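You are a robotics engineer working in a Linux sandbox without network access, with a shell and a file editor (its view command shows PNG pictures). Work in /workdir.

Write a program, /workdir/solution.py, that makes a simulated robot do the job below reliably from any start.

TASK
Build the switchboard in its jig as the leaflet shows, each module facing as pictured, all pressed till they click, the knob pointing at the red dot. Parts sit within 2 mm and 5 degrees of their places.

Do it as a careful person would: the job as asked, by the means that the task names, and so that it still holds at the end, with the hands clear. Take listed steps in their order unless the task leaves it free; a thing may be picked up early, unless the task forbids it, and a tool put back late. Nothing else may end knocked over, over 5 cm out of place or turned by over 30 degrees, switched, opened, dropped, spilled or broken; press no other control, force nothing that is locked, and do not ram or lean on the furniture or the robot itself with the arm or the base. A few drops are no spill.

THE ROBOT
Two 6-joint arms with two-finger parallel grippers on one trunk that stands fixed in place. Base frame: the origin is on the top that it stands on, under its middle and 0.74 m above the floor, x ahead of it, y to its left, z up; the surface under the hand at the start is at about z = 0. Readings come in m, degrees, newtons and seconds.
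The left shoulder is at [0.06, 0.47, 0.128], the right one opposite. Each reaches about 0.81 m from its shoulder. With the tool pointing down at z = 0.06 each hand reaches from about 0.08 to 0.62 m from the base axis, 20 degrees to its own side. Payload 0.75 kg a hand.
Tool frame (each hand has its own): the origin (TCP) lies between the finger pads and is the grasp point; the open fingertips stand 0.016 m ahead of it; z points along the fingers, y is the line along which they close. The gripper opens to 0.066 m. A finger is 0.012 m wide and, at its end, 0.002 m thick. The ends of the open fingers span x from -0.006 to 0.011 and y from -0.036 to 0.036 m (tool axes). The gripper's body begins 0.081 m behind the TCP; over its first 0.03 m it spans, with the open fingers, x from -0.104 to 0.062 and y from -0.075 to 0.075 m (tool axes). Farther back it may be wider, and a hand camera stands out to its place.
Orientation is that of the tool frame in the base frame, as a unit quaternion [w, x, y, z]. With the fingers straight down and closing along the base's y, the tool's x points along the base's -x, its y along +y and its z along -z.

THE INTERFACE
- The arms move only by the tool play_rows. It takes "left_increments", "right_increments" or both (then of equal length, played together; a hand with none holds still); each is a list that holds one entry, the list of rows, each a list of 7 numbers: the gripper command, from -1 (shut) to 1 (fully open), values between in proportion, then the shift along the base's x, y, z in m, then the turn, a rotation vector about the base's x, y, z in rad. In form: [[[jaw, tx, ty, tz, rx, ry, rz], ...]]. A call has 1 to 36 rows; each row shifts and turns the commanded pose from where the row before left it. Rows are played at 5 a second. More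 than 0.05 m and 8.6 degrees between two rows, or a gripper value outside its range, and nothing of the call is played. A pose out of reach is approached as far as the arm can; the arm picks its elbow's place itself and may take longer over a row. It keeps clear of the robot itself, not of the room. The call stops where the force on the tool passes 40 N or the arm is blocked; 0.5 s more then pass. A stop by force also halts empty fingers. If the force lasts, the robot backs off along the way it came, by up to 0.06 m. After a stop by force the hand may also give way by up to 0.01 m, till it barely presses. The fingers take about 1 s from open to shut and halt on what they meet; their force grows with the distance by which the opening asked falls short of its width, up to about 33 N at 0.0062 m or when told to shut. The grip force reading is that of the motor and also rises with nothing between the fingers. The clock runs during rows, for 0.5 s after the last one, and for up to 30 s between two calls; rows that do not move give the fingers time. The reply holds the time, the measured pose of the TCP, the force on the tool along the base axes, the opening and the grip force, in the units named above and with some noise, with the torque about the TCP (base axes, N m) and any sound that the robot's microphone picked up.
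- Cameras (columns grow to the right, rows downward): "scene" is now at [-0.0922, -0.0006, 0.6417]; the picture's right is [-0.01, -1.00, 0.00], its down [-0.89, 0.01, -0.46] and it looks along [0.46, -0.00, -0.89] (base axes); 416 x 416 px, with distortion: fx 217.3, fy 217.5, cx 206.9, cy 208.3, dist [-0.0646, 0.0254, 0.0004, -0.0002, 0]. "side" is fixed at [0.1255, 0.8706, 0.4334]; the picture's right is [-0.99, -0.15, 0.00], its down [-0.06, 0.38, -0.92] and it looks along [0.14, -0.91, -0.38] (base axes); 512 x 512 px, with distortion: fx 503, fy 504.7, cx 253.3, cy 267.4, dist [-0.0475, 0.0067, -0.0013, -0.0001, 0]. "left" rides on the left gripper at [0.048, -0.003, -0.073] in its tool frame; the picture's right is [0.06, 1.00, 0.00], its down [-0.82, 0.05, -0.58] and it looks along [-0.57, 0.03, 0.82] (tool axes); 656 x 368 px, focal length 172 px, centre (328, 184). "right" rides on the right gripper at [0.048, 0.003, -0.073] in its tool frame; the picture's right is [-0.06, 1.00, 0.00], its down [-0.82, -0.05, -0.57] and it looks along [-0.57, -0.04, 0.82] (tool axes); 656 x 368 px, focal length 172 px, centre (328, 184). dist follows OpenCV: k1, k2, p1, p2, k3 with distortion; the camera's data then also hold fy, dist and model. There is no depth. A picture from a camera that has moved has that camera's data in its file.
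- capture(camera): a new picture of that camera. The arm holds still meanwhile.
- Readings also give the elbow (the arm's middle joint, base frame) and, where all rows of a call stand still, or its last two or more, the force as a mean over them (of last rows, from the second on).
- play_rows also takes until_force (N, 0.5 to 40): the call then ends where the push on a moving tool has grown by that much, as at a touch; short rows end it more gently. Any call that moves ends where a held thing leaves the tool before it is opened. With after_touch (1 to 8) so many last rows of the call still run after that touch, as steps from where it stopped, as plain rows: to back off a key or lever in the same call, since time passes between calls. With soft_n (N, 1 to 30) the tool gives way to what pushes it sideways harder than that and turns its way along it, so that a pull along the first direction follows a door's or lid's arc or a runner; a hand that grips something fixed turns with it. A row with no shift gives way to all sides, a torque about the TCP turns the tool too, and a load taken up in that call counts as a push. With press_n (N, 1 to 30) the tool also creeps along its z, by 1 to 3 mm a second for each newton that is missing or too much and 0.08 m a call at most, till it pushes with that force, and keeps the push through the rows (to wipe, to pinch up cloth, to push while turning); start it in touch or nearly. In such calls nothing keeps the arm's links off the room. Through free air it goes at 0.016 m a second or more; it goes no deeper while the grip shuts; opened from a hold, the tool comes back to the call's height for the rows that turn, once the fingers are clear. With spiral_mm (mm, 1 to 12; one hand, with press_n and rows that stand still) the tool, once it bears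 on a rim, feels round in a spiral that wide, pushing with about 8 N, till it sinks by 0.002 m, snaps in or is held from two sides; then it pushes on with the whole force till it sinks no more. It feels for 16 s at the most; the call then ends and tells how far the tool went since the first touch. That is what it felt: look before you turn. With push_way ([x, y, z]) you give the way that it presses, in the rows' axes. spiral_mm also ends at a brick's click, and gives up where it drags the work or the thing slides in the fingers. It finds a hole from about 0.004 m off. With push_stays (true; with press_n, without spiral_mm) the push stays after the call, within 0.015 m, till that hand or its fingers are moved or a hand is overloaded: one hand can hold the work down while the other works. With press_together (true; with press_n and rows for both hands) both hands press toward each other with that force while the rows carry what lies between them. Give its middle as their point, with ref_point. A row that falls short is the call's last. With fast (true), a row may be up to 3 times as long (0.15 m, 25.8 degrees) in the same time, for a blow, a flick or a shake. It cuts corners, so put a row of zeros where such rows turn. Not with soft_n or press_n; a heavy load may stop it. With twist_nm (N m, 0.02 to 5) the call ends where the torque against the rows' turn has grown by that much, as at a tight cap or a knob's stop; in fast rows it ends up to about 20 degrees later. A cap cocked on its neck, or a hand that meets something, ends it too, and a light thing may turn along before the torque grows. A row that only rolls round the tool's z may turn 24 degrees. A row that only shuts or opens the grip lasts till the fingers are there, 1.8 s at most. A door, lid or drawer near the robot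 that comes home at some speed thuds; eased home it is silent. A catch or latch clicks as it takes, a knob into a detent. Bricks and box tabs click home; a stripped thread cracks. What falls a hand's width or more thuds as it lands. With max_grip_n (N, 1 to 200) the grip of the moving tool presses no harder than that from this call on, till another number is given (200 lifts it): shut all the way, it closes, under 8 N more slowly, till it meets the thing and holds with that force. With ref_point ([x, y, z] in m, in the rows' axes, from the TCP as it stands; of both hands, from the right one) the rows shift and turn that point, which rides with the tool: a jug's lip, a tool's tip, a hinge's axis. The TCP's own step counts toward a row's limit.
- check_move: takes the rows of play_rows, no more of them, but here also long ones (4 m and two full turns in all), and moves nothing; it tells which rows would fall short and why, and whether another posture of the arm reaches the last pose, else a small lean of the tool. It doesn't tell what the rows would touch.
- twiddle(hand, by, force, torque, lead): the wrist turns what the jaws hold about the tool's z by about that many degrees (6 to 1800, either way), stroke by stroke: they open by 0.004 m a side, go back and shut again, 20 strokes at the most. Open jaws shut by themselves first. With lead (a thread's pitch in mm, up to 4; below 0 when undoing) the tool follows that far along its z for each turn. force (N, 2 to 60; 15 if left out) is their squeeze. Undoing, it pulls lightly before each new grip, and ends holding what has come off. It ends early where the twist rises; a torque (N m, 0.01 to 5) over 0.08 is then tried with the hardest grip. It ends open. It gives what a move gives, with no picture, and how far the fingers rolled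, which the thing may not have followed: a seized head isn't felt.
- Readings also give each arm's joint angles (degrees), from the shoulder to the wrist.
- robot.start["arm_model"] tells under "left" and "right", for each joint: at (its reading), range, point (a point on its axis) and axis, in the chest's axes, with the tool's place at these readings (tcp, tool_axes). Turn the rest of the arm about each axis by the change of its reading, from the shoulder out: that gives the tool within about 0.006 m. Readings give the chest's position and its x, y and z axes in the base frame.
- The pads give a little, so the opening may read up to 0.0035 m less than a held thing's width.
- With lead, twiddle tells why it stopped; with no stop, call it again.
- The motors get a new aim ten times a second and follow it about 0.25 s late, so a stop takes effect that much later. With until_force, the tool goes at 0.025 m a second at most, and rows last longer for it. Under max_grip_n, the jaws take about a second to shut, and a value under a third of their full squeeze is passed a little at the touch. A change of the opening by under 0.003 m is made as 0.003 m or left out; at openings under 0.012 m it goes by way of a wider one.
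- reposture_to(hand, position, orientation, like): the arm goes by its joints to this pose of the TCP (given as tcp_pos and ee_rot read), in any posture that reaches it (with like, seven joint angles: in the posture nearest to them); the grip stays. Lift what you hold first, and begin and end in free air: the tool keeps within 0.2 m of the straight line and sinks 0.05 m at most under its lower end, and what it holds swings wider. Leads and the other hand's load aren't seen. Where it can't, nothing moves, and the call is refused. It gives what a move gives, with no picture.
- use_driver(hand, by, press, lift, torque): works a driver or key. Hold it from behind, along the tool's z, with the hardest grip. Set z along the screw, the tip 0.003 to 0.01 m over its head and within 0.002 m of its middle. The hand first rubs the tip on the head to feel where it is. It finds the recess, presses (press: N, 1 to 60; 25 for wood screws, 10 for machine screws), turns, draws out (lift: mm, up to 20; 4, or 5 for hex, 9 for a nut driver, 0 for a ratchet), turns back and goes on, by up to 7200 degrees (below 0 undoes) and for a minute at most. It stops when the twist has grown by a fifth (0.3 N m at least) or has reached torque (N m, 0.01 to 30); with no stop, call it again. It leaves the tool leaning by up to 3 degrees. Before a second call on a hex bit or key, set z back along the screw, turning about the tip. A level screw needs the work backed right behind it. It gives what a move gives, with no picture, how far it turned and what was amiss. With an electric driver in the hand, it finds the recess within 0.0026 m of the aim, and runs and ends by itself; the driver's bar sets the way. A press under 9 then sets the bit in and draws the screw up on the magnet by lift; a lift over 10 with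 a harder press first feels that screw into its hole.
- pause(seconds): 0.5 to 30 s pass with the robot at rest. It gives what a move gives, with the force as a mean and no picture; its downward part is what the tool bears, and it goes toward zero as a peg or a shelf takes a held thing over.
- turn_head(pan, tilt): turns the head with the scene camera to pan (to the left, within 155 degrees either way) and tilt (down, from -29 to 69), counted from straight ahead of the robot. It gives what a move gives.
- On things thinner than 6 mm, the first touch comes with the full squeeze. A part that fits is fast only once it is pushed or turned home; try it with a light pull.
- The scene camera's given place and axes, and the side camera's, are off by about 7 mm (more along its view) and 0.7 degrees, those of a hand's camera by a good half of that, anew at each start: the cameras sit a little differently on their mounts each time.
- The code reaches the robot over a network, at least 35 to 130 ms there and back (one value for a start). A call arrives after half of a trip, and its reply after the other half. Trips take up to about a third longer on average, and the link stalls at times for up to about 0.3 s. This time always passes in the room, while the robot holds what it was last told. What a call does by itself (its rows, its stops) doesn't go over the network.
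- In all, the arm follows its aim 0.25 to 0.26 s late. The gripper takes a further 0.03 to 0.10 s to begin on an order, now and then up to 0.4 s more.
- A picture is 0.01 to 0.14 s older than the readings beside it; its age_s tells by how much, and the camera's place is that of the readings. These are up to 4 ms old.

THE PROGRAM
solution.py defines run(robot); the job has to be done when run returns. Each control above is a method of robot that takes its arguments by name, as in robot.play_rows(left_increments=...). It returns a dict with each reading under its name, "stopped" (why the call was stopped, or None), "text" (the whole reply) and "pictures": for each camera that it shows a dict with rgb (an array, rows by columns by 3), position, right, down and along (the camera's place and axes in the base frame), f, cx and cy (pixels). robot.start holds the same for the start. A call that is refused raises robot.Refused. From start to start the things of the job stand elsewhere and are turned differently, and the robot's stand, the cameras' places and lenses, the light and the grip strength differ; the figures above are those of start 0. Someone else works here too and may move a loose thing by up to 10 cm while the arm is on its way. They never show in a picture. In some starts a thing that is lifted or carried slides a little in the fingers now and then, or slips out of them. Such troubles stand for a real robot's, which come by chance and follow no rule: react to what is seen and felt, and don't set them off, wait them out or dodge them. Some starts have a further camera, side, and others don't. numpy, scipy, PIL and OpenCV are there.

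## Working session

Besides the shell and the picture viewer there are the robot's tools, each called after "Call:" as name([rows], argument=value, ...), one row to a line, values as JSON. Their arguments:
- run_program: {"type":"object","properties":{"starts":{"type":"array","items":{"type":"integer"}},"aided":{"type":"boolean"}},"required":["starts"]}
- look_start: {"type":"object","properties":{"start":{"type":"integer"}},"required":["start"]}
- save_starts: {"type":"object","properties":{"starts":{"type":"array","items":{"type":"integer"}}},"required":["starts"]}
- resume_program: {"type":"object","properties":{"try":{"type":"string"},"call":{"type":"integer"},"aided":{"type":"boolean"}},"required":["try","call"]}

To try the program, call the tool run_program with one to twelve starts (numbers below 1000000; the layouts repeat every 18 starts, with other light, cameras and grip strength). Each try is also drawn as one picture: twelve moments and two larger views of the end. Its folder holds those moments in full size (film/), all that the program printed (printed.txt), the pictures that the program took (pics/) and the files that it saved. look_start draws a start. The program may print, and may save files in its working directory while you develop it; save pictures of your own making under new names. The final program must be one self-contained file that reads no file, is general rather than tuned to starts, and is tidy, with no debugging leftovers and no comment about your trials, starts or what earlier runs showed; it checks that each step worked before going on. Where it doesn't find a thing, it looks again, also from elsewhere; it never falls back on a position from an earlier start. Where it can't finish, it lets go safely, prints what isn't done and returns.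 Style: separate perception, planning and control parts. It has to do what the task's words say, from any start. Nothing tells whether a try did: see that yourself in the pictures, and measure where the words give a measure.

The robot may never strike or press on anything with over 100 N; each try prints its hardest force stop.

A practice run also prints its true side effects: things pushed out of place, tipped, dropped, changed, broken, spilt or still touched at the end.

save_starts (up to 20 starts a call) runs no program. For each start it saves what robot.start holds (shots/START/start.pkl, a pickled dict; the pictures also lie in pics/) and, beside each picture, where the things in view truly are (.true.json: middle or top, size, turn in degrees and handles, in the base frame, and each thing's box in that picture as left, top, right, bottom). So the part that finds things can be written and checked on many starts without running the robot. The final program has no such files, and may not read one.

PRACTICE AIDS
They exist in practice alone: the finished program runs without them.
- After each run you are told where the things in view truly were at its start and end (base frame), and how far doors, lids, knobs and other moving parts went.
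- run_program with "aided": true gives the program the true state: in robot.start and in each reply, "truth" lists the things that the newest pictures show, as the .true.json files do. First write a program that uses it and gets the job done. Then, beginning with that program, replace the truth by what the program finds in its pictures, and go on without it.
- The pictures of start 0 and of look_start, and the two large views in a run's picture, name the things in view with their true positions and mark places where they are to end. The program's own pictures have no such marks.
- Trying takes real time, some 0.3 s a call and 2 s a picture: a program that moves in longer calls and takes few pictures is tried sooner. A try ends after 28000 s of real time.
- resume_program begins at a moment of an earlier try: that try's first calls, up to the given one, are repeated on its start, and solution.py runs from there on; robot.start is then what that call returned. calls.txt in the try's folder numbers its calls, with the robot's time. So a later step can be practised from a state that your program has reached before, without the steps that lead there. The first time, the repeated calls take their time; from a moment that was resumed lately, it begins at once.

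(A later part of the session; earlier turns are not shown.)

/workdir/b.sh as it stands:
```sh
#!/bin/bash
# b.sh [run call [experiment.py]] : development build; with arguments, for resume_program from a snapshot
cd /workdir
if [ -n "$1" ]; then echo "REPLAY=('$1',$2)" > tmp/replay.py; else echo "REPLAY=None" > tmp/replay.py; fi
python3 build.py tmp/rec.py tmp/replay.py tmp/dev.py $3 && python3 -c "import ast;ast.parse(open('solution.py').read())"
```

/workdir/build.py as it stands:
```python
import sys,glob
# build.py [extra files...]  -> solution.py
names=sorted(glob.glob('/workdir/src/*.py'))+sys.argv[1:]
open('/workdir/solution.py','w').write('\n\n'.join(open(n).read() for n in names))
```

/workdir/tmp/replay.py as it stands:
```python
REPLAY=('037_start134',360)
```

```bash
cd /workdir && bash tmp/lg.sh 038_start134 360 420 bear 200 | head -40; cat src/d_vision.py src/e_track.py
```

```text
#360 602s SEAT right plate
#362 605s    held plate -> 0.99 slip [-0.  -0.   0.   0.1  0.   0. ]
#362 605s    sight board [ 0.   0.5 -0.1  0.1  0.2  0.1] part in board [  0.7   1.2  88.8   0.1  -0.4 179.9]
#363 607s       step 2 to z 83.0 err [-0.2  0.   0.  -0.3  0.1] [ 3.4  4.9 -1.5]
#364 608s       step 3 to z 73.0 err [-0.6 -0.1  1.5  0.2  0.3] [0.5 0.1 1. ]
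#365 608s    held plate -> 0.93 slip [ 0.1  0.1  0.   0.2 -0.1  0. ]
#365 608s    sight board [-0.   0.3  0.4  0.   0.3 -0.1] part in board [  1.9  -3.6  74.    3.8 -14.6 179. ]
#366 610s       step 3 to z 67.0 err [ 0.4 -1.  -1.3  0.  -0.2] [0.2 0.  0.7]
#367 611s       step 2 to z 62.0 err [ 0.  -0.1  0.4  0.2 -0.1] [ 0.4 -0.1  0.5]
#368 616s       step 23 to z 49.5 err [ 0.4  0.3  0.3 -0.   0.1] [ 1.3  2.1 -1.3]
#369 616s    held plate -> 0.94 slip [ 0.4  0.1 -0.  -0.   0.  -0.1]
#369 616s    sight board [ 0.  -0.  -0.2  0.1 -0.2  0.2] part in board [   0.6    0.3   50.     0.    -0.4 -179.9]
#369 616s   let go (0.245,-0.088,0.050) upright y90 [ 1.3  2.1 -1.3]
#370 618s   jaw 23 -> 22.6
#372 620s   jaw 33 -> 32.6
#374 621s    refit plate -> plate 0.99 [-0.2  0.8  0.5 -0.   0.   0.4]
#374 621s    laid in board [  -0.8   -0.2   40.5    0.    -0.  -179.6]
#374 621s  PRESS plate owed 1
#377 625s    sight board [ 1.   0.8 -0.2  0.1 -0.5  0.1]
#383 632s   pushed [0.  0.1 0.7 0.4 0.2 0.1] [ 3.2  2.4 15.5] clicks 7 pops 0
#384 633s SECURED plate
#384 633s PICK right knob (0.422,-0.289,0.002) upright y-129 lean 1 w25 
#386 637s    refit knob -> knob 0.91 [-0.7  0.3 -1.3 -0.1  0.3 -1.8]
#388 639s    refit knob -> knob 0.82 [-0.   0.7 -1.3 -1.5 -1.9  0.5]
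#390 643s   jaw 0 -> 24.0
#392 644s    held knob -> 0.97 slip [ 0.3 -0.  -0.   0.1 -1.8 -0. ]
#392 644s SEAT right knob
#394 648s    held knob -> 0.96 slip [ 0.1  0.   0.  -0.  -1.4 -0. ]
#394 648s    sight board [-0.5 -0.6 -0.   0.1 -0.1  0.1] part in board [21.9  0.5 85.6 -1.3  0.1 -0.4]
#395 649s       step 1 to z 82.0 err [ 0.2  0.3 -0.6 -0.1 -0.2] [ 2.8  6.  -0.6]
#396 651s       step 3 to z 73.0 err [ 0.6 -0.4  2.7  0.5  0.2] [ 0.4 -0.2  2.4]
#397 651s    held knob -> 0.97 slip [ 0.   0.  -0.  -0.  -0.2 -0. ]
#397 651s    sight board [ 0.1 -0.2 -0.3  0.1  0.   0.1] part in board [23.2 -0.6 76.1  0.3  0.  -0.2]
#398 652s       step nudge err [ 0.4 -0.5 -0.7 -0.2 -0.8  0.1] [-1.   0.   1.8]
#399 653s       step nudge err [ 0.8 -0.8 -1.4 -0.3 -1.3  0.1] [ 0.2 -1.1  1.9]
#400 654s       step nudge err [ 0.8 -0.7 -0.6 -0.4 -1.5  0.1] [-0.2 -2.1  1. ]
#401 654s       step nudge err [ 1.2 -0.9 -2.3 -0.6 -1.8  0.1] [-1.8 -3.5  0.7]
#402 655s       step nudge err [ 1.1 -0.9 -0.5 -0.6 -1.8  0.1] [-0.1 -1.9 -0.7]
#403 656s       step nudge err [ 0.4 -0.1  1.1 -0.4 -1.6  0.1] [0.6 0.3 2.6]
#404 657s       step nudge err [ 0.2 -0.3  1.5 -0.4 -1.7  0.1] [-0.6 -2.6  1.9]
# ======================================================================================
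# Perception: cameras and the fitting of shapes to the edges in a picture
# ======================================================================================

class View:
    """A picture with the pose (x right, y down, z along) and the lens of its camera."""

    def __init__(self, picture, frame=None):
        self.rgb = np.asarray(picture["rgb"], np.float32)
        axes = np.array([picture["right"], picture["down"], picture["along"]], float).T
        stated = pose(picture["position"], Rotation.from_matrix(axes).as_matrix())
        self.frame = stated if frame is None else frame
        self.focal = np.array([picture["f"], picture.get("fy", picture["f"])], float)
        self.middle = np.array([picture["cx"], picture["cy"]], float) - 0.5
        self.distortion = np.array(picture.get("dist", np.zeros(5)), float)
        self.hidden = np.zeros(self.rgb.shape[:2], np.uint8)
        self.eye = self.frame[:3, 3]

    @cached_property
    def tints(self):
        """Red and blue against green, and brightness, as logarithms relative to the green table."""
        image = np.log(cv2.GaussianBlur(self.rgb, (0, 0), 0.6) + 8)
        hue, brightness = image[..., [0, 2]] - image[..., [1]], image.mean(axis=2)
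        table_hue = TABLE_HUE
        for tolerance in (0.22, 0.15):
            table = (np.linalg.norm(hue - table_hue, axis=2) < tolerance) & (self.hidden == 0) & (brightness > 3.3)
            table_hue = np.median(hue[table], axis=0) if table.any() else table_hue
        usual = np.median(brightness[table] if table.any() else brightness)
        total, weight = (cv2.GaussianBlur(np.float32(table * layer), (0, 0), 15) for layer in (brightness, 1))
        return np.float32(np.dstack([hue - table_hue, brightness - (total + 0.02 * usual) / (weight + 0.02)]))

    def project(self, points):
        local = (np.asarray(points) - self.eye) @ self.frame[:3, :3]
        flat = local[..., :2] / np.maximum(local[..., 2:], 1e-4)
        if self.distortion.any():
            k1, k2, p1, p2, k3 = self.distortion
            x, y = flat[..., 0], flat[..., 1]
            r2 = np.minimum(x * x + y * y, 4.0)
            gain = 1 + r2 * (k1 + r2 * (k2 + r2 * k3))
            flat = np.stack([x * gain + 2 * p1 * x * y + p2 * (r2 + 2 * x * x),
                             y * gain + 2 * p2 * x * y + p1 * (r2 + 2 * y * y)], axis=-1)
        return flat * self.focal + self.middle

    def rays(self, pixels):
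        flat = (np.asarray(pixels, float).reshape(-1, 2) - self.middle) / self.focal
        if self.distortion.any():
            flat = cv2.undistortPoints(flat[:, None], np.eye(3), self.distortion)[:, 0]
        return unit(np.c_[flat, np.ones(len(flat))]) @ self.frame[:3, :3].T

    def sample(self, pixels, image=None):
        """Colours at an array of pixel positions whose last axis is (column, row)."""
        image = self.rgb if image is None else image
        where = pixels.reshape(len(pixels), -1, 2).astype(np.float32)
        values = cv2.remap(image, where, None, cv2.INTER_LINEAR, borderMode=cv2.BORDER_REPLICATE)
        return values.reshape(pixels.shape[:-1] + image.shape[2:])

    def tints_at(self, points):
        """The tints seen at an array of points, and which of the points are in sight."""
        pixels = self.project(points)
        return self.sample(pixels, self.tints), self.shows(pixels)

    def shows(self, pixels, margin=2):
        """Which pixel positions lie in the picture and are not hidden by the fingers."""
        rows, columns = self.hidden.shape
        u, v = np.round(pixels[..., 0]), np.round(pixels[..., 1])
        inside = (u >= margin) & (u < columns - margin) & (v >= margin) & (v < rows - margin)
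        u, v = np.clip(u, 0, columns - 1).astype(int), np.clip(v, 0, rows - 1).astype(int)
        return inside & (self.hidden[v, u] == 0)


def shade(normal_z):
    """How bright a face looks under light from above, by the upward part of its normal."""
    return 0.58 + 0.42 * np.clip(normal_z, -0.3, 1)


def trace(eye, rays, things):
    """Distance, paint and upward part of the normal of what the rays meet; a miss is the table."""
    distance = np.full(len(rays), np.inf)
    paint, upward = np.full(len(rays), TABLE), np.ones(len(rays))
    for shape, frame in things:
        reach, face = shape.cast(carry(inverse(frame), eye), rays @ frame[:3, :3])
        nearer = reach < distance
        distance[nearer] = reach[nearer]
        paint[nearer] = shape.face_paint[face[nearer]]
        upward[nearer] = shape.normals[face[nearer]] @ frame[2, :3]
    return distance, paint, upward


class Outline:
    """The edge samples of a shape that a view should show as clean steps in colour.

    Where shade may turn a step round, and all over a shape in the hand's shadow, any step will do.
    """

    def __init__(self, view, shape, frame, others=(), shadowed=False):
        points, facing = shape.edge_points(carry(inverse(frame), view.eye))
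        pixels = view.project(carry(frame, points))
        index = np.flatnonzero(facing & view.shows(pixels))
        self.index, self.points, self.tangents = index, points[index], shape.tangents[index]
        if len(index) == 0:
            return
        pixels, across = self.in_picture(view, frame)
        offsets = np.array([-1.8, -0.7, 0.0, 0.7, 1.8])
        probes = pixels[:, None] + offsets[:, None] * across[:, None]
        distance, paint, upward = trace(view.eye, view.rays(probes), [(shape, frame), *others])
        colour = (PAINT_COLOURS[paint] * shade(upward)[:, None]).reshape(len(index), len(offsets), 3)
        behind = distance.reshape(len(index), -1) - np.linalg.norm(carry(frame, self.points) - view.eye, axis=1)[:, None]
        in_sight = behind[:, 2] > -1.0 * MM - 2 * shape.fillets[index, 0]
        paint = paint.reshape(len(index), -1)
        if shadowed:
            paint[behind > 8 * MM], colour[behind > 8 * MM] = TABLE, PAINT_COLOURS[TABLE]
        self.contrast = colour[:, -1] - colour[:, 0]
        dimmed = colour * np.where(upward > 0.6, 1, 0.4).reshape(len(index), -1, 1)
        either_way = shadowed | (np.sum(unit(self.contrast) * unit(dimmed[:, -1] - dimmed[:, 0]), axis=1) < 0.3)
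        step = np.linalg.norm(self.contrast, axis=1)
        mixed = (np.linalg.norm(colour[:, 0] - colour[:, 1], axis=1)
                 + np.linalg.norm(colour[:, 3] - colour[:, 4], axis=1))
        keep = in_sight & (step > 20) & (mixed < 0.6 * step)
        keep &= view.shows(probes).all(axis=1)
        self.certainty = (np.minimum(step / 80, 1) * np.where(paint[:, 0] == paint[:, -1], 0.3, 1))[keep]
        self.index, self.points = self.index[keep], self.points[keep]
        self.tangents, self.contrast, self.either_way = self.tangents[keep], self.contrast[keep], either_way[keep]

    def __len__(self):
        return len(self.points)

    def in_picture(self, view, frame):
        """The samples' pixel positions and the directions across their edges."""
        pixels = view.project(carry(frame, self.points))
        along = unit(view.project(carry(frame, self.points + 0.2 * MM * self.tangents)) - pixels)
        return pixels, np.c_[-along[:, 1], along[:, 0]]

    def search(self, view, frame, reach):
        """How far across each sample the picture's matching edge lies, and how clear it is."""
        pixels, across = self.in_picture(view, frame)
        steps = np.arange(-reach - 1.5, reach + 1.51, 0.5)
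        along = np.c_[across[:, 1], -across[:, 0]]
        line = pixels[:, None] + steps[:, None] * across[:, None]
        colours = sum(view.sample(line + side * along[:, None]) for side in (-1, 0, 1)) / 3
        change = colours[:, 4:] + colours[:, 3:-1] - colours[:, 1:-3] - colours[:, :-4]
        steps = steps[2:-2]
        alike = np.maximum(np.sum(unit(change) * unit(self.contrast)[:, None], axis=2), self.either_way[:, None])
        response = np.linalg.norm(change, axis=2) * alike ** 2 * view.shows(line[:, 2:-2], margin=0)
        expected = np.minimum(np.linalg.norm(self.contrast, axis=1), np.where(self.either_way, 60, np.inf))
        is_peak = (response[:, 1:-1] >= response[:, :-2]) & (response[:, 1:-1] > response[:, 2:])
        clarity = response[:, 1:-1] / (response[:, 1:-1] + 0.3 * expected[:, None] + 4)
        merit = is_peak * clarity * np.exp(-0.5 * (steps[1:-1] / reach) ** 2)
        best, rows = merit.argmax(axis=1), np.arange(len(pixels))
        before, at, after = (response[rows, best + k] for k in range(3))
        fraction = 0.5 * (before - after) / np.minimum(before - 2 * at + after, -1e-6)
        offset = steps[best + 1] + 0.5 * np.clip(fraction, -0.5, 0.5)
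        return offset, np.where(merit[rows, best] > 0, clarity[rows, best], 0.0)

    def slopes(self, view, frame):
        """How each sample moves across its edge, in pixels, with a shift and turn of the shape."""
        pixels, across = self.in_picture(view, frame)
        world = carry(frame, self.points)
        by_shift = np.stack([np.sum((view.project(world + 1e-5 * axis) - pixels) * across, axis=1)
                             for axis in np.eye(3)], axis=1) / 1e-5
        return np.c_[by_shift, np.cross(world - frame[:3, 3], by_shift)]


class Fit:
    """A fitted pose, its information matrix and the share of the outline that agrees with it."""

    def __init__(self, frame, information=np.zeros((6, 6)), agreement=0.0, count=0):
        self.frame, self.information, self.agreement, self.count = frame, information, agreement, count
        self.evidence = count * (agreement - 0.4)


def fit_edges(view, shape, guess, doubt, others=(), reaches=(8, 5, 3, 2), shadowed=False):
    """Moves the shape from the guess, within its doubt (a covariance), onto the picture's edges."""
    frame, prior = guess, np.linalg.inv(doubt)
    fit = Fit(guess)
    for reach in reaches:
        outline = Outline(view, shape, frame, others, shadowed)
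        if len(outline) < 8:
            return Fit(guess)
        for _ in range(2):
            offset, clarity = outline.search(view, frame, reach)
            slopes = outline.slopes(view, frame)
            back, step = difference(guess, frame), np.zeros(6)
            worth = clarity ** 2 / 0.4 ** 2 * min(1.0, 60 / len(outline))
            for scale in np.geomspace(reach, max(0.5, reach / 4), 5):
                weight = worth / (1 + ((offset - slopes @ step) / scale) ** 2) ** 2
                information = slopes.T @ (weight[:, None] * slopes)
                step = np.linalg.solve(information + prior, slopes.T @ (weight * offset) + prior @ back)
            frame = moved(frame, step)
        agrees = (np.abs(offset - slopes @ step) < 0.9) & (clarity > 0.35)
        fit = Fit(frame, information, float(np.average(agrees, weights=outline.certainty)), outline.certainty.sum())
    return fit


def spread(shift, tilt, yaw=None, height=None):
    """The covariance of a pose from its standard deviations."""
    yaw, height = tilt if yaw is None else yaw, shift if height is None else height
    return np.diag(np.square([shift, shift, height, tilt, tilt, yaw]))


def hide_fingers(view, tool, opening):
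    """Marks the pixels behind the fingers of the hand that carries the camera."""
    for prism in finger_prisms(opening) + knuckle_prisms(opening):
        corners = np.clip(view.project(carry(tool, prism.corners)), -5000, 5000)
        cv2.fillConvexPoly(view.hidden, cv2.convexHull(np.round(corners).astype(np.int32)), 1)
    view.hidden = cv2.dilate(view.hidden, np.ones((5, 5), np.uint8))


def find_mount(picture, stated_mount, opening):
    """Where a hand camera truly sits in its tool frame, judged by the outline of the fingers."""
    view = View(picture, stated_mount)
    fingers = Shape(finger_prisms(opening), 1.5)
    fingers.keep_edges(fingers.points[:, 2] > np.where(fingers.points[:, 0] < 0, -22, -12) * MM)
    fits = [fit_edges(view, fingers, pose((x * MM, y * MM, 0)), spread(6 * MM, 0.15 * DEG), reaches=(10, 7, 4, 2))
            for x in (0, -4, 4) for y in (0, -4, 4)]
    best = max(fits, key=lambda fit: fit.agreement)
    return inverse(best.frame) @ stated_mount, best.agreement
def settled(frame):
    """The pose with its tilt taken out, if it is close to a resting pose."""
    up = frame[:3, :3] @ RESTS[rest_of(frame)][2]
    return pose(frame[:3, 3], turn(np.cross(up, Z)) @ frame[:3, :3]) if up[2] > np.cos(8 * DEG) else frame


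def refit(view, part, doubt, reach, others=()):
    """The part as a view shows it within reach of where it was, its marks read anew; or None."""
    sight = unit(part.middle - view.eye)
    across = unit(np.cross(sight, view.frame[:3, 0]))
    best = Part(part.kind, part.frame, 0.6)
    for radius in np.arange(0, reach + 1e-6, 7 * MM):
        for angle in np.linspace(0, 2 * np.pi, 1 + int(radius / (1.2 * MM)), endpoint=False):
            guess = shifted(part.frame, radius * turn(sight * angle) @ across)
            for reaches in [(10, 7, 4, 3, 2)] if radius else [(4, 3, 2), (10, 7, 4, 3, 2)]:
                fit = fit_edges(view, part.shape, guess, doubt, others, reaches)
                if fit.agreement > 0.45:
                    best = max(best, judged(view, part.kind, fit, others), key=lambda each: each.score)
        if best.score > 0.95:
            break
    if best.frame is part.frame:
        return None
    fit = fit_edges(view, best.shape, best.frame, doubt, others, (3, 2))
    if shows_face(view, best):
        marked = read_marks(view, best, others, loyalty=12)
        marked_fit = fit_edges(view, marked.shape, marked.frame, doubt, others, (3, 2))
        if marked_fit.agreement > fit.agreement - 0.03:
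            best, fit = marked, marked_fit
    return Part(best.kind, fit.frame, fit.agreement) if fit.agreement > 0.52 else None


def refit_held(view, part, tool, others=()):
    """The part as a view shows it in the fingers, where it can slide and swing, and twist if round; or None.

    Its distance is hard to see there, so that is kept unless the part has plainly slipped.
    """
    pinch = tool @ PINCH
    rotation, lever = pinch[:3, :3], np.cross(part.frame[:3, 3] - pinch[:3, 3], np.eye(3))
    effect = np.block([[rotation, lever @ rotation], [np.zeros((3, 3)), rotation]])
    snug, loose = (effect @ np.diag(np.square(np.r_[shifts * MM, turns * DEG])) @ effect.T
                   for shifts, turns in np.array([[(0.8, 0.5, 0.1), (0.7, 1.2, 0.7)], [(3, 1.5, 3), (2, 4.5, 2)]]))
    best = fit_edges(view, part.shape, part.frame, snug, others, (3, 2, 2), shadowed=True)
    if part.kind == "knob":
        axis = np.r_[0, 0, 0, part.frame[:3, 2]]
        twisting = np.outer(axis, axis) * (5 * DEG) ** 2
        loose = loose + twisting
        for twist in (0, -15, 15, -30, 30) if best.agreement < 0.9 else ():
            guess = part.frame @ flat_pose(0, 0, 0, twist * DEG)
            fit = fit_edges(view, part.shape, guess, snug + twisting, others, (3, 2, 2), shadowed=True)
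            if fit.agreement > best.agreement + 0.06 and length(difference(fit.frame, part.frame)[3:]) > 5 * DEG:
                best = fit
    if best.agreement < 0.75 or length(difference(best.frame, part.frame)[:3]) > 1.5 * MM:
        in_pinch, handicap = inverse(pinch) @ part.frame, 1.15
        slips = product((0, -2.5, 2.5, -6, 6), (0, -4, 4, 8, 12), (0, -8, 8, -18, 18))
        for x, z, swing in sorted(slips, key=length):
            guess = pinch @ pose((x * MM, 0, z * MM), turn(Y * swing * DEG)) @ in_pinch
            fit = fit_edges(view, part.shape, guess, loose, others, (5, 3, 2), shadowed=True)
            if fit.evidence > max(best.evidence, 0) * handicap:
                best, handicap = fit, 1.04
            if best.agreement > 0.85:
                break
    return Part(part.kind, best.frame, best.agreement) if best.agreement > 0.52 else None


def find_jig_closely(view, guess, rough):
    """The best fit of the jig in a hand camera's view, from guesses round a pose."""
    doubt = spread(20 * MM, 5 * DEG) if rough else spread(8 * MM, 3 * DEG)
    best = Fit(guess)
    for radius in (0, 15 * MM, 30 * MM):
        for yaw in (0, 6 * DEG, -6 * DEG):
            for angle in np.arange(0, 360, 60 if radius else 360) * DEG:
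                step = np.array([radius * np.cos(angle), radius * np.sin(angle), 0, 0, 0, yaw])
                fit = fit_edges(view, SHAPES["jig"], moved(guess, step), doubt, reaches=(12, 8, 5, 3, 2))
                best = max(best, fit, key=lambda each: each.agreement)
                if best.agreement > 0.88:
                    return best
    return best
```

```bash
cd /workdir && ./b.sh
```

```text
(no output)
```

Call:
run_program(starts=[137,138,139,140,141,142,143,144,145,146,147,148])

```text
start 137: the program ran to its end; ended at 740 s after 417 calls; force stops 0; side effects: none; picture: runs/039_start137/film.png
truly, at the start (base frame, m): module grid middle [0.138, 0.192, 0.005], turned -166.0 degrees; pilot light middle [0.148, -0.005, 0.011], turned -124.0 degrees; rocker switch middle [0.179, -0.256, 0.011], turned -68.0 degrees; rocker switch middle [0.292, -0.329, 0.011], turned -157.0 degrees; rocker switch middle [0.281, -0.19, 0.011], turned 12.0 degrees; fan regulator middle [0.349, -0.485, 0.019], turned -8.0 degrees; outlet module middle [0.379, -0.275, 0.015], turned 97.0 degrees; regulator knob middle [0.409, 0.013, 0.007], turned -169.0 degrees; face plate middle [0.347, 0.389, 0.005], turned 10.0 degrees; switchboard leaflet middle [0.552, -0.032, 0.133], turned -89.0 degrees
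truly, at the end (base frame, m): module grid middle [0.288, 0.02, 0.035], turned -90.0 degrees; pilot light middle [0.288, 0.1, 0.038], turned -90.0 degrees; rocker switch middle [0.288, 0.054, 0.039], turned -90.0 degrees; rocker switch middle [0.288, 0.031, 0.039], turned -90.0 degrees; rocker switch middle [0.288, 0.077, 0.039], turned -90.0 degrees; fan regulator middle [0.289, -0.003, 0.05], turned -91.0 degrees; outlet module middle [0.379, -0.275, 0.015], turned 97.0 degrees; regulator knob middle [0.409, 0.013, 0.007], turned -169.0 degrees; face plate middle [0.347, 0.389, 0.005], turned 10.0 degrees
Mishap: the right arm was stopped
Not done: regulator, outlet, plate, knob (the regulator was not found)

start 138: the program ran to its end; ended at 549 s after 348 calls; force stops 0; side effects: none; picture: runs/039_start138/film.png
truly, at the start (base frame, m): module grid middle [0.106, 0.272, 0.005], turned 139.0 degrees; pilot light middle [0.18, -0.197, 0.011], turned -101.0 degrees; rocker switch middle [0.145, -0.128, 0.011], turned -56.0 degrees; rocker switch middle [0.226, -0.419, 0.017], turned 58.0 degrees; rocker switch middle [0.418, -0.135, 0.011], turned 77.0 degrees; fan regulator middle [0.345, -0.384, 0.019], turned -140.0 degrees; outlet module middle [0.382, -0.234, 0.015], turned -35.0 degrees; regulator knob middle [0.442, -0.011, 0.007], turned 178.0 degrees; face plate middle [0.346, 0.325, 0.005], turned -128.0 degrees; switchboard leaflet middle [0.618, -0.095, 0.133], turned -88.0 degrees
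truly, at the end (base frame, m): module grid middle [0.288, -0.03, 0.035], turned -90.0 degrees; pilot light middle [0.288, 0.05, 0.038], turned -90.0 degrees; rocker switch middle [0.288, 0.004, 0.039], turned -90.0 degrees; rocker switch middle [0.288, -0.019, 0.039], turned -90.0 degrees; rocker switch middle [0.288, 0.027, 0.039], turned -90.0 degrees; fan regulator middle [0.288, -0.053, 0.041], turned -90.0 degrees; outlet module middle [0.288, -0.099, 0.037], turned -90.0 degrees; regulator knob middle [0.288, -0.053, 0.059], turned -90.0 degrees; face plate middle [0.288, -0.03, 0.045], turned 90.0 degrees; green spool middle [0.399, 0.84, 0.031], turned -180.0 degrees

start 139: the program ran to its end; ended at 622 s after 416 calls; force stops 0; side effects: none; picture: runs/039_start139/film.png
truly, at the start (base frame, m): module grid middle [0.151, 0.255, 0.005], turned 149.0 degrees; pilot light middle [0.463, -0.228, 0.011], turned 115.0 degrees; rocker switch middle [0.233, -0.259, 0.011], turned -33.0 degrees; rocker switch middle [0.322, -0.436, 0.011], turned 136.0 degrees; rocker switch middle [0.457, -0.103, 0.011], turned 103.0 degrees; fan regulator middle [0.287, -0.53, 0.019], turned -26.0 degrees; outlet module middle [0.339, -0.316, 0.015], turned -82.0 degrees; regulator knob middle [0.473, -0.377, 0.007], turned -23.0 degrees; face plate middle [0.502, 0.204, 0.005], turned -88.0 degrees; switchboard leaflet middle [0.611, -0.172, 0.133], turned -88.0 degrees
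truly, at the end (base frame, m): module grid middle [0.338, -0.081, 0.035], turned -90.0 degrees; pilot light middle [0.338, 0.0, 0.038], turned 90.0 degrees; rocker switch middle [0.338, -0.046, 0.039], turned -90.0 degrees; rocker switch middle [0.338, -0.069, 0.039], turned -90.0 degrees; rocker switch middle [0.338, -0.023, 0.039], turned -90.0 degrees; fan regulator middle [0.338, -0.104, 0.041], turned -90.0 degrees; outlet module middle [0.338, -0.15, 0.037], turned -90.0 degrees; regulator knob middle [0.338, -0.104, 0.059], turned -90.0 degrees; face plate middle [0.338, -0.081, 0.045], turned -90.0 degrees; green spool middle [0.449, 0.79, 0.031], turned -180.0 degrees
Mishap: the left arm fell short

start 140: the program ran to its end; ended at 682 s after 423 calls; force stops 0; side effects: none; picture: runs/039_start140/film.png
truly, at the start (base frame, m): module grid middle [0.39, -0.211, 0.005], turned -15.0 degrees; pilot light middle [0.216, 0.348, 0.011], turned 116.0 degrees; rocker switch middle [0.289, 0.133, 0.011], turned 56.0 degrees; rocker switch middle [0.259, 0.227, 0.011], turned 177.0 degrees; rocker switch middle [0.18, 0.146, 0.011], turned 171.0 degrees; fan regulator middle [-0.006, 0.157, 0.019], turned -142.0 degrees; outlet module middle [0.132, 0.223, 0.015], turned -81.0 degrees; regulator knob middle [0.046, 0.293, 0.007], turned -57.0 degrees; face plate middle [0.131, -0.273, 0.005], turned 163.0 degrees
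truly, at the end (base frame, m): module grid middle [0.162, -0.021, 0.035], turned 90.0 degrees; pilot light middle [0.162, -0.101, 0.038], turned 90.0 degrees; rocker switch middle [0.162, -0.055, 0.039], turned 90.0 degrees; rocker switch middle [0.162, -0.032, 0.039], turned 90.0 degrees; rocker switch middle [0.162, -0.078, 0.039], turned 90.0 degrees; fan regulator middle [0.162, 0.002, 0.041], turned 90.0 degrees; outlet module middle [0.162, 0.048, 0.037], turned 90.0 degrees; regulator knob middle [0.162, 0.002, 0.059], turned 91.0 degrees; face plate middle [0.162, -0.021, 0.045], turned 90.0 degrees
Mishap: the grid is not where it was

start 141: the program ran to its end; ended at 656 s after 428 calls; force stops 0; side effects: none; picture: runs/039_start141/film.png
truly, at the start (base frame, m): module grid middle [0.145, 0.102, 0.005], turned 2.0 degrees; pilot light middle [0.494, -0.356, 0.011], turned -117.0 degrees; rocker switch middle [0.175, -0.085, 0.011], turned 23.0 degrees; rocker switch middle [0.201, -0.416, 0.011], turned -134.0 degrees; rocker switch middle [0.229, -0.219, 0.011], turned -152.0 degrees; fan regulator middle [0.474, -0.482, 0.019], turned -137.0 degrees; outlet module middle [0.351, -0.374, 0.015], turned 6.0 degrees; regulator knob middle [0.439, -0.19, 0.007], turned 167.0 degrees; face plate middle [0.247, 0.329, 0.005], turned 177.0 degrees; switchboard leaflet middle [0.667, -0.156, 0.133], turned -86.0 degrees
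truly, at the end (base frame, m): module grid middle [0.338, -0.08, 0.035], turned -90.0 degrees; pilot light middle [0.338, 0.0, 0.038], turned -89.0 degrees; rocker switch middle [0.338, -0.046, 0.039], turned -91.0 degrees; rocker switch middle [0.338, -0.069, 0.039], turned -91.0 degrees; rocker switch middle [0.338, -0.023, 0.039], turned -91.0 degrees; fan regulator middle [0.338, -0.103, 0.041], turned -90.0 degrees; outlet module middle [0.338, -0.149, 0.037], turned -90.0 degrees; regulator knob middle [0.338, -0.103, 0.059], turned -89.0 degrees; face plate middle [0.338, -0.08, 0.045], turned -90.0 degrees; green spool middle [0.449, 0.79, 0.031], turned -180.0 degrees
Mishap: the rocker is not held fit for seating

start 142: the program ran to its end; ended at 715 s after 439 calls; force stops 1, the hardest at 40 N; side effects: none; picture: runs/039_start142/film.png
truly, at the start (base frame, m): module grid middle [0.101, 0.167, 0.005], turned -76.0 degrees; pilot light middle [0.114, -0.153, 0.011], turned 12.0 degrees; rocker switch middle [0.142, -0.078, 0.011], turned 17.0 degrees; rocker switch middle [0.056, -0.304, 0.017], turned 104.0 degrees; rocker switch middle [0.214, -0.159, 0.011], turned -133.0 degrees; fan regulator middle [0.255, -0.292, 0.019], turned 90.0 degrees; outlet module middle [0.37, -0.166, 0.015], turned -122.0 degrees; regulator knob middle [0.371, -0.024, 0.007], turned -162.0 degrees; face plate middle [0.265, 0.312, 0.005], turned -96.0 degrees; switchboard leaflet middle [0.522, 0.153, 0.133], turned -86.0 degrees
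truly, at the end (base frame, m): module grid middle [0.237, 0.021, 0.035], turned -90.0 degrees; pilot light middle [0.237, 0.101, 0.038], turned -90.0 degrees; rocker switch middle [0.237, 0.032, 0.039], turned -90.0 degrees; rocker switch middle [0.237, 0.055, 0.039], turned -90.0 degrees; rocker switch middle [0.237, 0.078, 0.039], turned -90.0 degrees; fan regulator middle [0.238, -0.002, 0.041], turned -90.0 degrees; outlet module middle [0.238, -0.048, 0.037], turned -90.0 degrees; regulator knob middle [0.238, -0.002, 0.059], turned -91.0 degrees; face plate middle [0.237, 0.021, 0.045], turned -90.0 degrees; switchboard leaflet middle [0.522, 0.153, 0.133], turned -86.0 degrees
Mishap: the fingers missed the grid
Mishap: the fingers missed the grid
Mishap: the fingers missed the grid
Mishap: the board is not seen clearly

start 143: the program ran to its end; ended at 626 s after 406 calls; force stops 0; side effects: none; picture: runs/039_start143/film.png
truly, at the start (base frame, m): module grid middle [0.146, 0.301, 0.005], turned -8.0 degrees; pilot light middle [0.239, -0.223, 0.011], turned 4.0 degrees; rocker switch middle [0.227, -0.037, 0.011], turned 150.0 degrees; rocker switch middle [0.212, -0.375, 0.011], turned -88.0 degrees; rocker switch middle [0.259, -0.137, 0.011], turned 177.0 degrees; fan regulator middle [0.408, -0.363, 0.019], turned 123.0 degrees; outlet module middle [0.392, -0.247, 0.015], turned -84.0 degrees; regulator knob middle [0.33, -0.135, 0.007], turned -175.0 degrees; face plate middle [0.401, 0.403, 0.005], turned -90.0 degrees; switchboard leaflet middle [0.582, -0.069, 0.133], turned -98.0 degrees
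truly, at the end (base frame, m): module grid middle [0.338, 0.07, 0.035], turned -90.0 degrees; pilot light middle [0.338, 0.151, 0.038], turned -90.0 degrees; rocker switch middle [0.338, 0.128, 0.039], turned -90.0 degrees; rocker switch middle [0.338, 0.082, 0.039], turned -90.0 degrees; rocker switch middle [0.338, 0.105, 0.039], turned -90.0 degrees; fan regulator middle [0.338, 0.047, 0.041], turned -90.0 degrees; outlet module middle [0.338, 0.001, 0.037], turned -90.0 degrees; regulator knob middle [0.338, 0.047, 0.059], turned -89.0 degrees; face plate middle [0.338, 0.07, 0.045], turned 90.0 degrees

start 144: the program ran to its end; ended at 657 s after 414 calls; force stops 0; side effects: none; picture: runs/039_start144/film.png
truly, at the start (base frame, m): module grid middle [0.228, 0.242, 0.005], turned 94.0 degrees; pilot light middle [0.222, -0.102, 0.011], turned -67.0 degrees; rocker switch middle [0.31, -0.195, 0.011], turned -166.0 degrees; rocker switch middle [0.371, -0.369, 0.011], turned -105.0 degrees; rocker switch middle [0.471, -0.176, 0.011], turned -147.0 degrees; fan regulator middle [0.13, -0.191, 0.019], turned 57.0 degrees; outlet module middle [0.192, -0.292, 0.015], turned 153.0 degrees; regulator knob middle [0.404, -0.284, 0.007], turned -153.0 degrees; face plate middle [0.48, 0.301, 0.005], turned -120.0 degrees; switchboard leaflet middle [0.633, -0.078, 0.133], turned -95.0 degrees
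truly, at the end (base frame, m): module grid middle [0.338, -0.03, 0.035], turned -90.0 degrees; pilot light middle [0.338, 0.05, 0.038], turned -90.0 degrees; rocker switch middle [0.338, 0.004, 0.039], turned -90.0 degrees; rocker switch middle [0.338, -0.019, 0.039], turned -90.0 degrees; rocker switch middle [0.338, 0.027, 0.039], turned -90.0 degrees; fan regulator middle [0.338, -0.053, 0.041], turned -90.0 degrees; outlet module middle [0.338, -0.099, 0.037], turned -90.0 degrees; regulator knob middle [0.338, -0.053, 0.059], turned -90.0 degrees; face plate middle [0.338, -0.03, 0.045], turned -90.0 degrees

start 145: the program ran to its end; ended at 624 s after 404 calls; force stops 0; side effects: none; picture: runs/039_start145/film.png
truly, at the start (base frame, m): module grid middle [0.196, 0.241, 0.005], turned 167.0 degrees; pilot light middle [0.445, -0.025, 0.011], turned -74.0 degrees; rocker switch middle [0.175, -0.074, 0.011], turned -167.0 degrees; rocker switch middle [0.185, -0.318, 0.011], turned -54.0 degrees; rocker switch middle [0.344, -0.167, 0.011], turned -36.0 degrees; fan regulator middle [0.272, -0.401, 0.019], turned 167.0 degrees; outlet module middle [0.329, -0.26, 0.015], turned -13.0 degrees; regulator knob middle [0.413, -0.182, 0.007], turned 56.0 degrees; face plate middle [0.437, 0.157, 0.005], turned 84.0 degrees; switchboard leaflet middle [0.62, 0.029, 0.133], turned -86.0 degrees
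truly, at the end (base frame, m): module grid middle [0.288, 0.021, 0.035], turned -90.0 degrees; pilot light middle [0.288, 0.101, 0.038], turned -90.0 degrees; rocker switch middle [0.288, 0.032, 0.039], turned -90.0 degrees; rocker switch middle [0.288, 0.055, 0.039], turned -90.0 degrees; rocker switch middle [0.288, 0.078, 0.039], turned -90.0 degrees; fan regulator middle [0.288, -0.002, 0.041], turned -90.0 degrees; outlet module middle [0.288, -0.048, 0.037], turned -90.0 degrees; regulator knob middle [0.288, -0.002, 0.059], turned -90.0 degrees; face plate middle [0.288, 0.021, 0.045], turned 90.0 degrees
Mishap: the rocker is not where it was

start 146: the program ran to its end; ended at 689 s after 437 calls; force stops 0; side effects: none; picture: runs/039_start146/film.png
truly, at the start (base frame, m): module grid middle [0.069, 0.174, 0.005], turned 154.0 degrees; pilot light middle [0.268, -0.388, 0.011], turned -140.0 degrees; rocker switch middle [0.083, -0.11, 0.011], turned 6.0 degrees; rocker switch middle [0.191, -0.29, 0.011], turned -50.0 degrees; rocker switch middle [0.294, -0.226, 0.011], turned 91.0 degrees; fan regulator middle [0.363, -0.273, 0.019], turned -118.0 degrees; outlet module middle [0.212, -0.143, 0.015], turned -109.0 degrees; regulator knob middle [0.357, 0.072, 0.007], turned 76.0 degrees; face plate middle [0.416, 0.39, 0.005], turned -73.0 degrees; switchboard leaflet middle [0.524, 0.012, 0.133], turned -89.0 degrees
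truly, at the end (base frame, m): module grid middle [0.238, 0.07, 0.035], turned -90.0 degrees; pilot light middle [0.238, 0.15, 0.038], turned -90.0 degrees; rocker switch middle [0.238, 0.127, 0.039], turned -90.0 degrees; rocker switch middle [0.238, 0.081, 0.039], turned -90.0 degrees; rocker switch middle [0.238, 0.104, 0.039], turned -90.0 degrees; fan regulator middle [0.238, 0.047, 0.041], turned -90.0 degrees; outlet module middle [0.238, 0.001, 0.037], turned -90.0 degrees; regulator knob middle [0.238, 0.047, 0.059], turned -91.0 degrees; face plate middle [0.238, 0.07, 0.045], turned -90.0 degrees

start 147: the program ran to its end; ended at 719 s after 450 calls; force stops 0; side effects: none; picture: runs/039_start147/film.png
truly, at the start (base frame, m): module grid middle [0.2, 0.296, 0.005], turned -65.0 degrees; pilot light middle [0.122, -0.296, 0.011], turned 2.0 degrees; rocker switch middle [0.366, -0.257, 0.011], turned -89.0 degrees; rocker switch middle [0.217, -0.415, 0.011], turned 94.0 degrees; rocker switch middle [0.211, -0.216, 0.011], turned -56.0 degrees; fan regulator middle [0.392, -0.529, 0.019], turned -63.0 degrees; outlet module middle [0.44, -0.306, 0.015], turned -18.0 degrees; regulator knob middle [0.43, -0.187, 0.007], turned 59.0 degrees; face plate middle [0.55, 0.262, 0.005], turned 4.0 degrees; switchboard leaflet middle [0.623, -0.145, 0.133], turned -95.0 degrees
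truly, at the end (base frame, m): module grid middle [0.337, -0.08, 0.035], turned -90.0 degrees; pilot light middle [0.337, 0.001, 0.038], turned 90.0 degrees; rocker switch middle [0.337, -0.022, 0.039], turned -90.0 degrees; rocker switch middle [0.337, -0.068, 0.039], turned -91.0 degrees; rocker switch middle [0.337, -0.045, 0.039], turned -90.0 degrees; fan regulator middle [0.337, -0.103, 0.041], turned -90.0 degrees; outlet module middle [0.337, -0.149, 0.037], turned -90.0 degrees; regulator knob middle [0.337, -0.103, 0.059], turned -91.0 degrees; face plate middle [0.337, -0.08, 0.045], turned -90.0 degrees; green spool middle [0.449, 0.79, 0.031], turned -180.0 degrees
Mishap: the left arm fell short

start 148: the program ran to its end; ended at 638 s after 413 calls; force stops 0; side effects: none; picture: runs/039_start148/film.png
truly, at the start (base frame, m): module grid middle [0.145, 0.244, 0.005], turned -19.0 degrees; pilot light middle [0.137, -0.208, 0.011], turned -85.0 degrees; rocker switch middle [0.29, -0.17, 0.011], turned -114.0 degrees; rocker switch middle [0.343, -0.444, 0.011], turned 135.0 degrees; rocker switch middle [0.425, -0.031, 0.011], turned 82.0 degrees; fan regulator middle [0.206, 0.012, 0.019], turned 76.0 degrees; outlet module middle [0.366, -0.272, 0.015], turned 111.0 degrees; regulator knob middle [0.45, -0.155, 0.007], turned -162.0 degrees; face plate middle [0.414, 0.338, 0.005], turned 59.0 degrees; switchboard leaflet middle [0.653, 0.086, 0.133], turned -85.0 degrees
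truly, at the end (base frame, m): module grid middle [0.337, 0.02, 0.035], turned -90.0 degrees; pilot light middle [0.337, 0.101, 0.038], turned -90.0 degrees; rocker switch middle [0.337, 0.078, 0.039], turned -90.0 degrees; rocker switch middle [0.337, 0.032, 0.039], turned -90.0 degrees; rocker switch middle [0.337, 0.055, 0.039], turned -90.0 degrees; fan regulator middle [0.338, -0.003, 0.041], turned -90.0 degrees; outlet module middle [0.338, -0.049, 0.037], turned -90.0 degrees; regulator knob middle [0.338, -0.003, 0.059], turned -91.0 degrees; face plate middle [0.337, 0.02, 0.045], turned 90.0 degrees
```

```bash
cd /workdir && n=$(grep -n "SEAT right regulator" runs/039_start137/dbg.txt | head -1 | cut -d: -f1); sed -n "$((n-6)),+22p" runs/039_start137/dbg.txt | cut -c1-200; echo; n=$(grep -n "PICK" runs/039_start142/dbg.txt | head -1 | cut -d: -f1); sed -n "$((n)),+80p" runs/039_start142/dbg.txt | cut -c1-200
```

```text
#280 454s SECURED rocker
#280 454s PICK right regulator (0.356,-0.477,0.001) upright y-8 lean 0 w45 
#282 458s    refit regulator -> regulator 0.92 [-0.7  0.2  0.3 -0.3  0.2 -0. ]
#284 460s    refit regulator -> regulator 0.97 [ 0.5 -0.4 -1.2 -0.4 -0.7 -0.1]
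#286 464s   jaw 0 -> 43.8
#288 466s    held regulator -> 0.79 slip [-0.1 -0.   0.  -0.1 -0.4  0.1]
#288 466s SEAT right regulator
#290 470s    held regulator -> 0.94 slip [-0.2 -0.1  3.2  0.5 -0.1 -0. ]
#290 470s    sight board [-0.3 -0.7 -0.1  0.1 -0.6  0.1] part in board [20.3  0.2 82.2 -1.2 -0.2  0. ]
#291 471s       step 2 to z 73.7 err [ 0.9  1.9 -2.2  0.3 -0.8] [ 4.1  7.4 -0.3]
#292 473s !!! MISHAP <run_path>.Mishap: the right arm was stopped ['_persist', '_fit', '_move', 'seat', '_enter', 'go', 'follow', 'follow_joints', '_send']
#295 476s examine rocker [0.288 0.002] 2.0
#297 481s examine rocker [ 0.557 -0.576] 0.13
#299 483s examine rocker [ 0.596 -0.573] 0.11
#301 485s examine rocker [ 0.656 -0.573] 0.12
#301 485s    recognise [ 0.678 -0.584] -> None
#303 489s examine rocker [ 0.461 -0.579] 0.11
#306 494s specks [('ro', 0.53, -0.58, 0.1), ('kn', -0.03, -0.05, 0.12), ('kn', 0.22, -0.07, 0.27)]
#308 498s examine rocker [ 0.53  -0.576] 0.1
#311 502s specks []
#313 505s specks [('kn', -0.02, 0.38, 0.1), ('kn', 0.22, -0.08, 0.22), ('kn', 0.22, -0.01, 0.24), ('kn', 0.22, 0.08, 0.22), ('kn', 0.22, 0.14, 0.21), ('kn', 0.22, 0.38, 0.19), ('kn', 0.28, 0.17, 0.1),
#315 508s examine rocker [ 0.385 -0.266] 2.0
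#315 508s    recognise [ 0.395 -0.271] -> outlet 1.31 (0.386,-0.266,0.001) upright y97

#45 83s PICK left grid (0.096,0.174,0.000) upright y104 lean 15 w26 
#48 93s    refit grid -> grid 0.68 [ -1.5  11.9  -1.8  -0.3  -0.2 178.7]
#48 93s PICK left grid (0.094,0.186,-0.002) upright y-77 lean 15 w26 
#50 97s    refit grid -> grid 0.63 [-1.8  7.5 -0.3  0.1 -0.1 -0.1]
#52 101s    refit grid -> grid 0.58 [ 0.8  0.8  0.1  0.3 -0.3  0.2]
#54 105s   jaw 0 -> 2.2
#55 106s   jaw 44 -> 43.3
#55 106s !!! MISHAP <run_path>.Mishap: the fingers missed the grid ['_persist', '_fit', '_move', '_fetch', 'pick']
#56 109s PICK left grid (0.093,0.194,-0.002) upright y-77 lean 15 w26 
#58 110s    refit grid -> grid 0.62 [-3.1 10.4 -0.1  0.1 -0.1 -0. ]
#60 114s    refit grid -> grid 0.60 [ 0.3  0.5 -0.   0.3 -0.2 -0.1]
#63 119s   jaw 0 -> 2.2
#64 120s   jaw 44 -> 44.4
#64 120s !!! MISHAP <run_path>.Mishap: the fingers missed the grid ['_persist', '_fit', '_move', '_fetch', 'pick']
#65 122s PICK left grid (0.091,0.205,-0.002) upright y-77 lean 15 w26 
#67 124s    refit grid -> grid 0.64 [-4.7 13.6 -0.   0.2 -0.1  0.3]
#69 128s    refit grid -> grid 0.61 [ 0.9  0.7 -0.2  0.2 -0.2  0. ]
#71 132s   jaw 0 -> 2.2
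#72 134s   jaw 44 -> 42.7
#72 134s !!! MISHAP <run_path>.Mishap: the fingers missed the grid ['_persist', '_fit', '_move', '_fetch', 'pick']
#73 136s PICK left grid (0.087,0.219,-0.002) upright y-77 lean 15 w26 
#75 137s    refit grid -> grid 0.68 [-8.  26.9  0.3  0.2 -0.3 -0.5]
#75 137s PICK left grid (0.079,0.246,-0.002) upright y-77 lean 15 w26 
#77 141s    refit grid -> grid 0.99 [-4.9 22.5 -0.9  0.2 -0.2 -0.1]
#77 141s PICK left grid (0.074,0.269,-0.003) upright y-77 lean 15 w26 
#79 144s    refit grid -> grid 0.99 [ 0.5 -0.2  0.1  0.2 -0.2  0. ]
#81 146s    refit grid -> grid 0.94 [ 0.1  1.   0.1  0.3 -0.1  0.1]
#83 149s   jaw 0 -> 25.3
#85 151s    held grid -> 0.98 slip [ 0.6  0.1 -0.  -0.8 -1.1  0.2]
#85 151s SEAT left grid
#87 154s    held grid -> 0.92 slip [-0.2 -0.   0.  -0.   0.1 -0. ]
#87 154s    sight board [-0.3 -0.   0.9  0.1 -0.6 -0.1] part in board [-2.5  0.4 81.3 -0.7  0.8  0.8]
#88 155s       step 2 to z 68.3 err [ 0.6  1.5  2.7  0.1 -0.2] [ 3.1 -8.  -0.6]
#89 157s       step 4 to z 58.3 err [ 0.1 -1.7  0.4  0.2 -0.4] [ 1.4 -1.9  1.7]
#90 157s    held grid -> 0.94 slip [ 0.1  0.  -0.   0.  -0.1  0. ]
#90 157s    sight board [ 0.5  0.  -0.4 -0.1 -0.2  0.1] part in board [ 2.2  0.2 59.1  6.1 -2.2 -0.3]
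#91 158s       step 3 to z 52.3 err [-1.4 -0.3 -4.2 -0.4  0.8] [-1.5  3.5 -1. ]
#92 159s       step 1 to z 47.3 err [ 1.9  2.1  2.2  0.4 -0.2] [ 4.3 -6.5 -1.4]
#93 164s       step 23 to z 30.8 err [-0.4 -0.3  0.8  0.  -0.4] [-2.8  5.3  1.5]
#94 164s    held grid -> 0.91 slip [-0.   0.   0.   0.   0.2 -0. ]
#94 164s    sight board [0. 0. 0. 0. 0. 0.] part in board [-0.4 -0.4 31.5  0.2 -0.3  0. ]
#95 166s   pushed [-0.1  0.4  0.3 -0.3 -0.2  0. ] [ 2.4 -2.4  7.1] clicks 0 pops 0
#95 166s   let go (0.232,0.029,0.031) upright y-90 [ 2.4 -2.4  7.1]
#96 166s   jaw 35 -> 35.2
#98 168s !!! MISHAP <run_path>.Mishap: the board is not seen clearly ['_persist', '_fit', '_move', 'seat', 'sight_laid', '_fit_board']
#99 169s SECURED grid
#99 169s PICK right pilot (0.126,-0.141,0.011) left side y-168 lean 21 w32 
#102 182s    refit pilot -> pilot 0.95 [-0.7 -0.2 -0.1 -0.7  1.3  0.2]
#104 184s    refit pilot -> pilot 0.98 [-0.1  0.  -1.2 -0.3  1.6 -0.1]
#106 187s   jaw 0 -> 30.8
#108 189s    held pilot -> 0.90 slip [-0.4 -0.4  0.  -0.  -0.7  0.3]
#108 189s PUT right pilot (0.132,-0.166,0.010) left side y-60
#116 204s   let go (0.131,-0.164,0.009) left side y-60 [-1.3 -1.  12.5]
#117 205s   jaw 48 -> 48.0
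#118 206s PICK right pilot (0.132,-0.165,0.009) left side y-60 lean 47 w45 
#120 212s    refit pilot -> pilot 0.63 [ 1.4  1.8 -0.3 -0.  -0.1 -0.1]
#122 214s    refit pilot -> pilot 0.70 [-0.3  1.   0.5  0.8 -0.1 -1.5]
#124 218s   jaw 0 -> 44.0
#126 220s    held pilot -> 0.95 slip [-0.4 -0.   0.  -0.5 -2.2  0.4]
#126 220s PUT right pilot (0.350,0.090,0.000) upright y90
#133 234s   let go (0.350,0.091,-0.000) upright y90 [-3.1 -5.2  3.4]
#134 235s   jaw 58 -> 57.9
#135 237s PICK left pilot (0.350,0.091,-0.000) upright y90 lean 0 w45 
#138 246s    refit pilot -> pilot 1.00 [ 1.4 -4.1  2.  -1.3 -0.4 -1.5]
#140 247s    refit pilot -> pilot 1.00 [ 0.1  0.2  0.1 -1.4 -0.1  0.2]
#142 251s   jaw 0 -> 43.8
#144 253s    held pilot -> 0.98 slip [ 0.1 -0.   0.   0.1 -0.4 -0.1]
#144 253s SEAT left pilot
#146 256s    held pilot -> 0.98 slip [-0.  -0.   0.   0.  -0.1 -0. ]
#146 256s    sight board [-0.  -0.1 -0.6 -0.  -0.6 -0. ] part in board [ -80.     2.5   87.2    0.8   -0.4 -180. ]
#147 257s       step 3 to z 73.0 err [-0.9 -0.7 -0.  -0.2  0.4] [ 3.3 -4.9  0.4]
#148 258s       step 3 to z 62.0 err [ 0.9  0.4 -0.2 -0.2  0. ] [ 1.  -1.2  1.9]
#149 258s    held pilot -> 0.89 slip [-0.   0.   0.  -0.2  0.2 -0.1]
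#149 258s    sight board [ 0.8  0.1  0.4  0.1 -0.1  0. ] part in board [ -81.    -3.4   61.3   14.3  -11.1 -179. ]
#150 260s       step 3 to z 55.0 err [-1.2 -1.   0.4 -0.1  0.1] [ 1.2 -2.1  2.5]
#151 261s       step 3 to z 49.5 err [ 0.5  1.1 -0.8 -0.1 -0.1] [-0.1 -0.4  3.2]
#152 266s       step 20 to z 28.0 err [-0.8 -0.3 -1.4 -0.1 -0. ] [-1.6  5.1  0.2]
#153 266s    held pilot -> 0.97 slip [ 0.1 -0.   0.  -0.   0.5 -0. ]
#153 266s    sight board [-0.2  1.  -0.3 -0.   0.2 -0. ] part in board [ -80.6   -0.2   26.9   -0.8    0.2 -179.9]
#157 270s   pushed [ 0.2 -0.4  0.6 -0.4 -0.2  0.4] [ 4.1 -4.7 13.3] clicks 1 pops 0
#157 270s   let go (0.232,0.110,0.022) upright y91 [ 4.1 -4.7 13.3]
```

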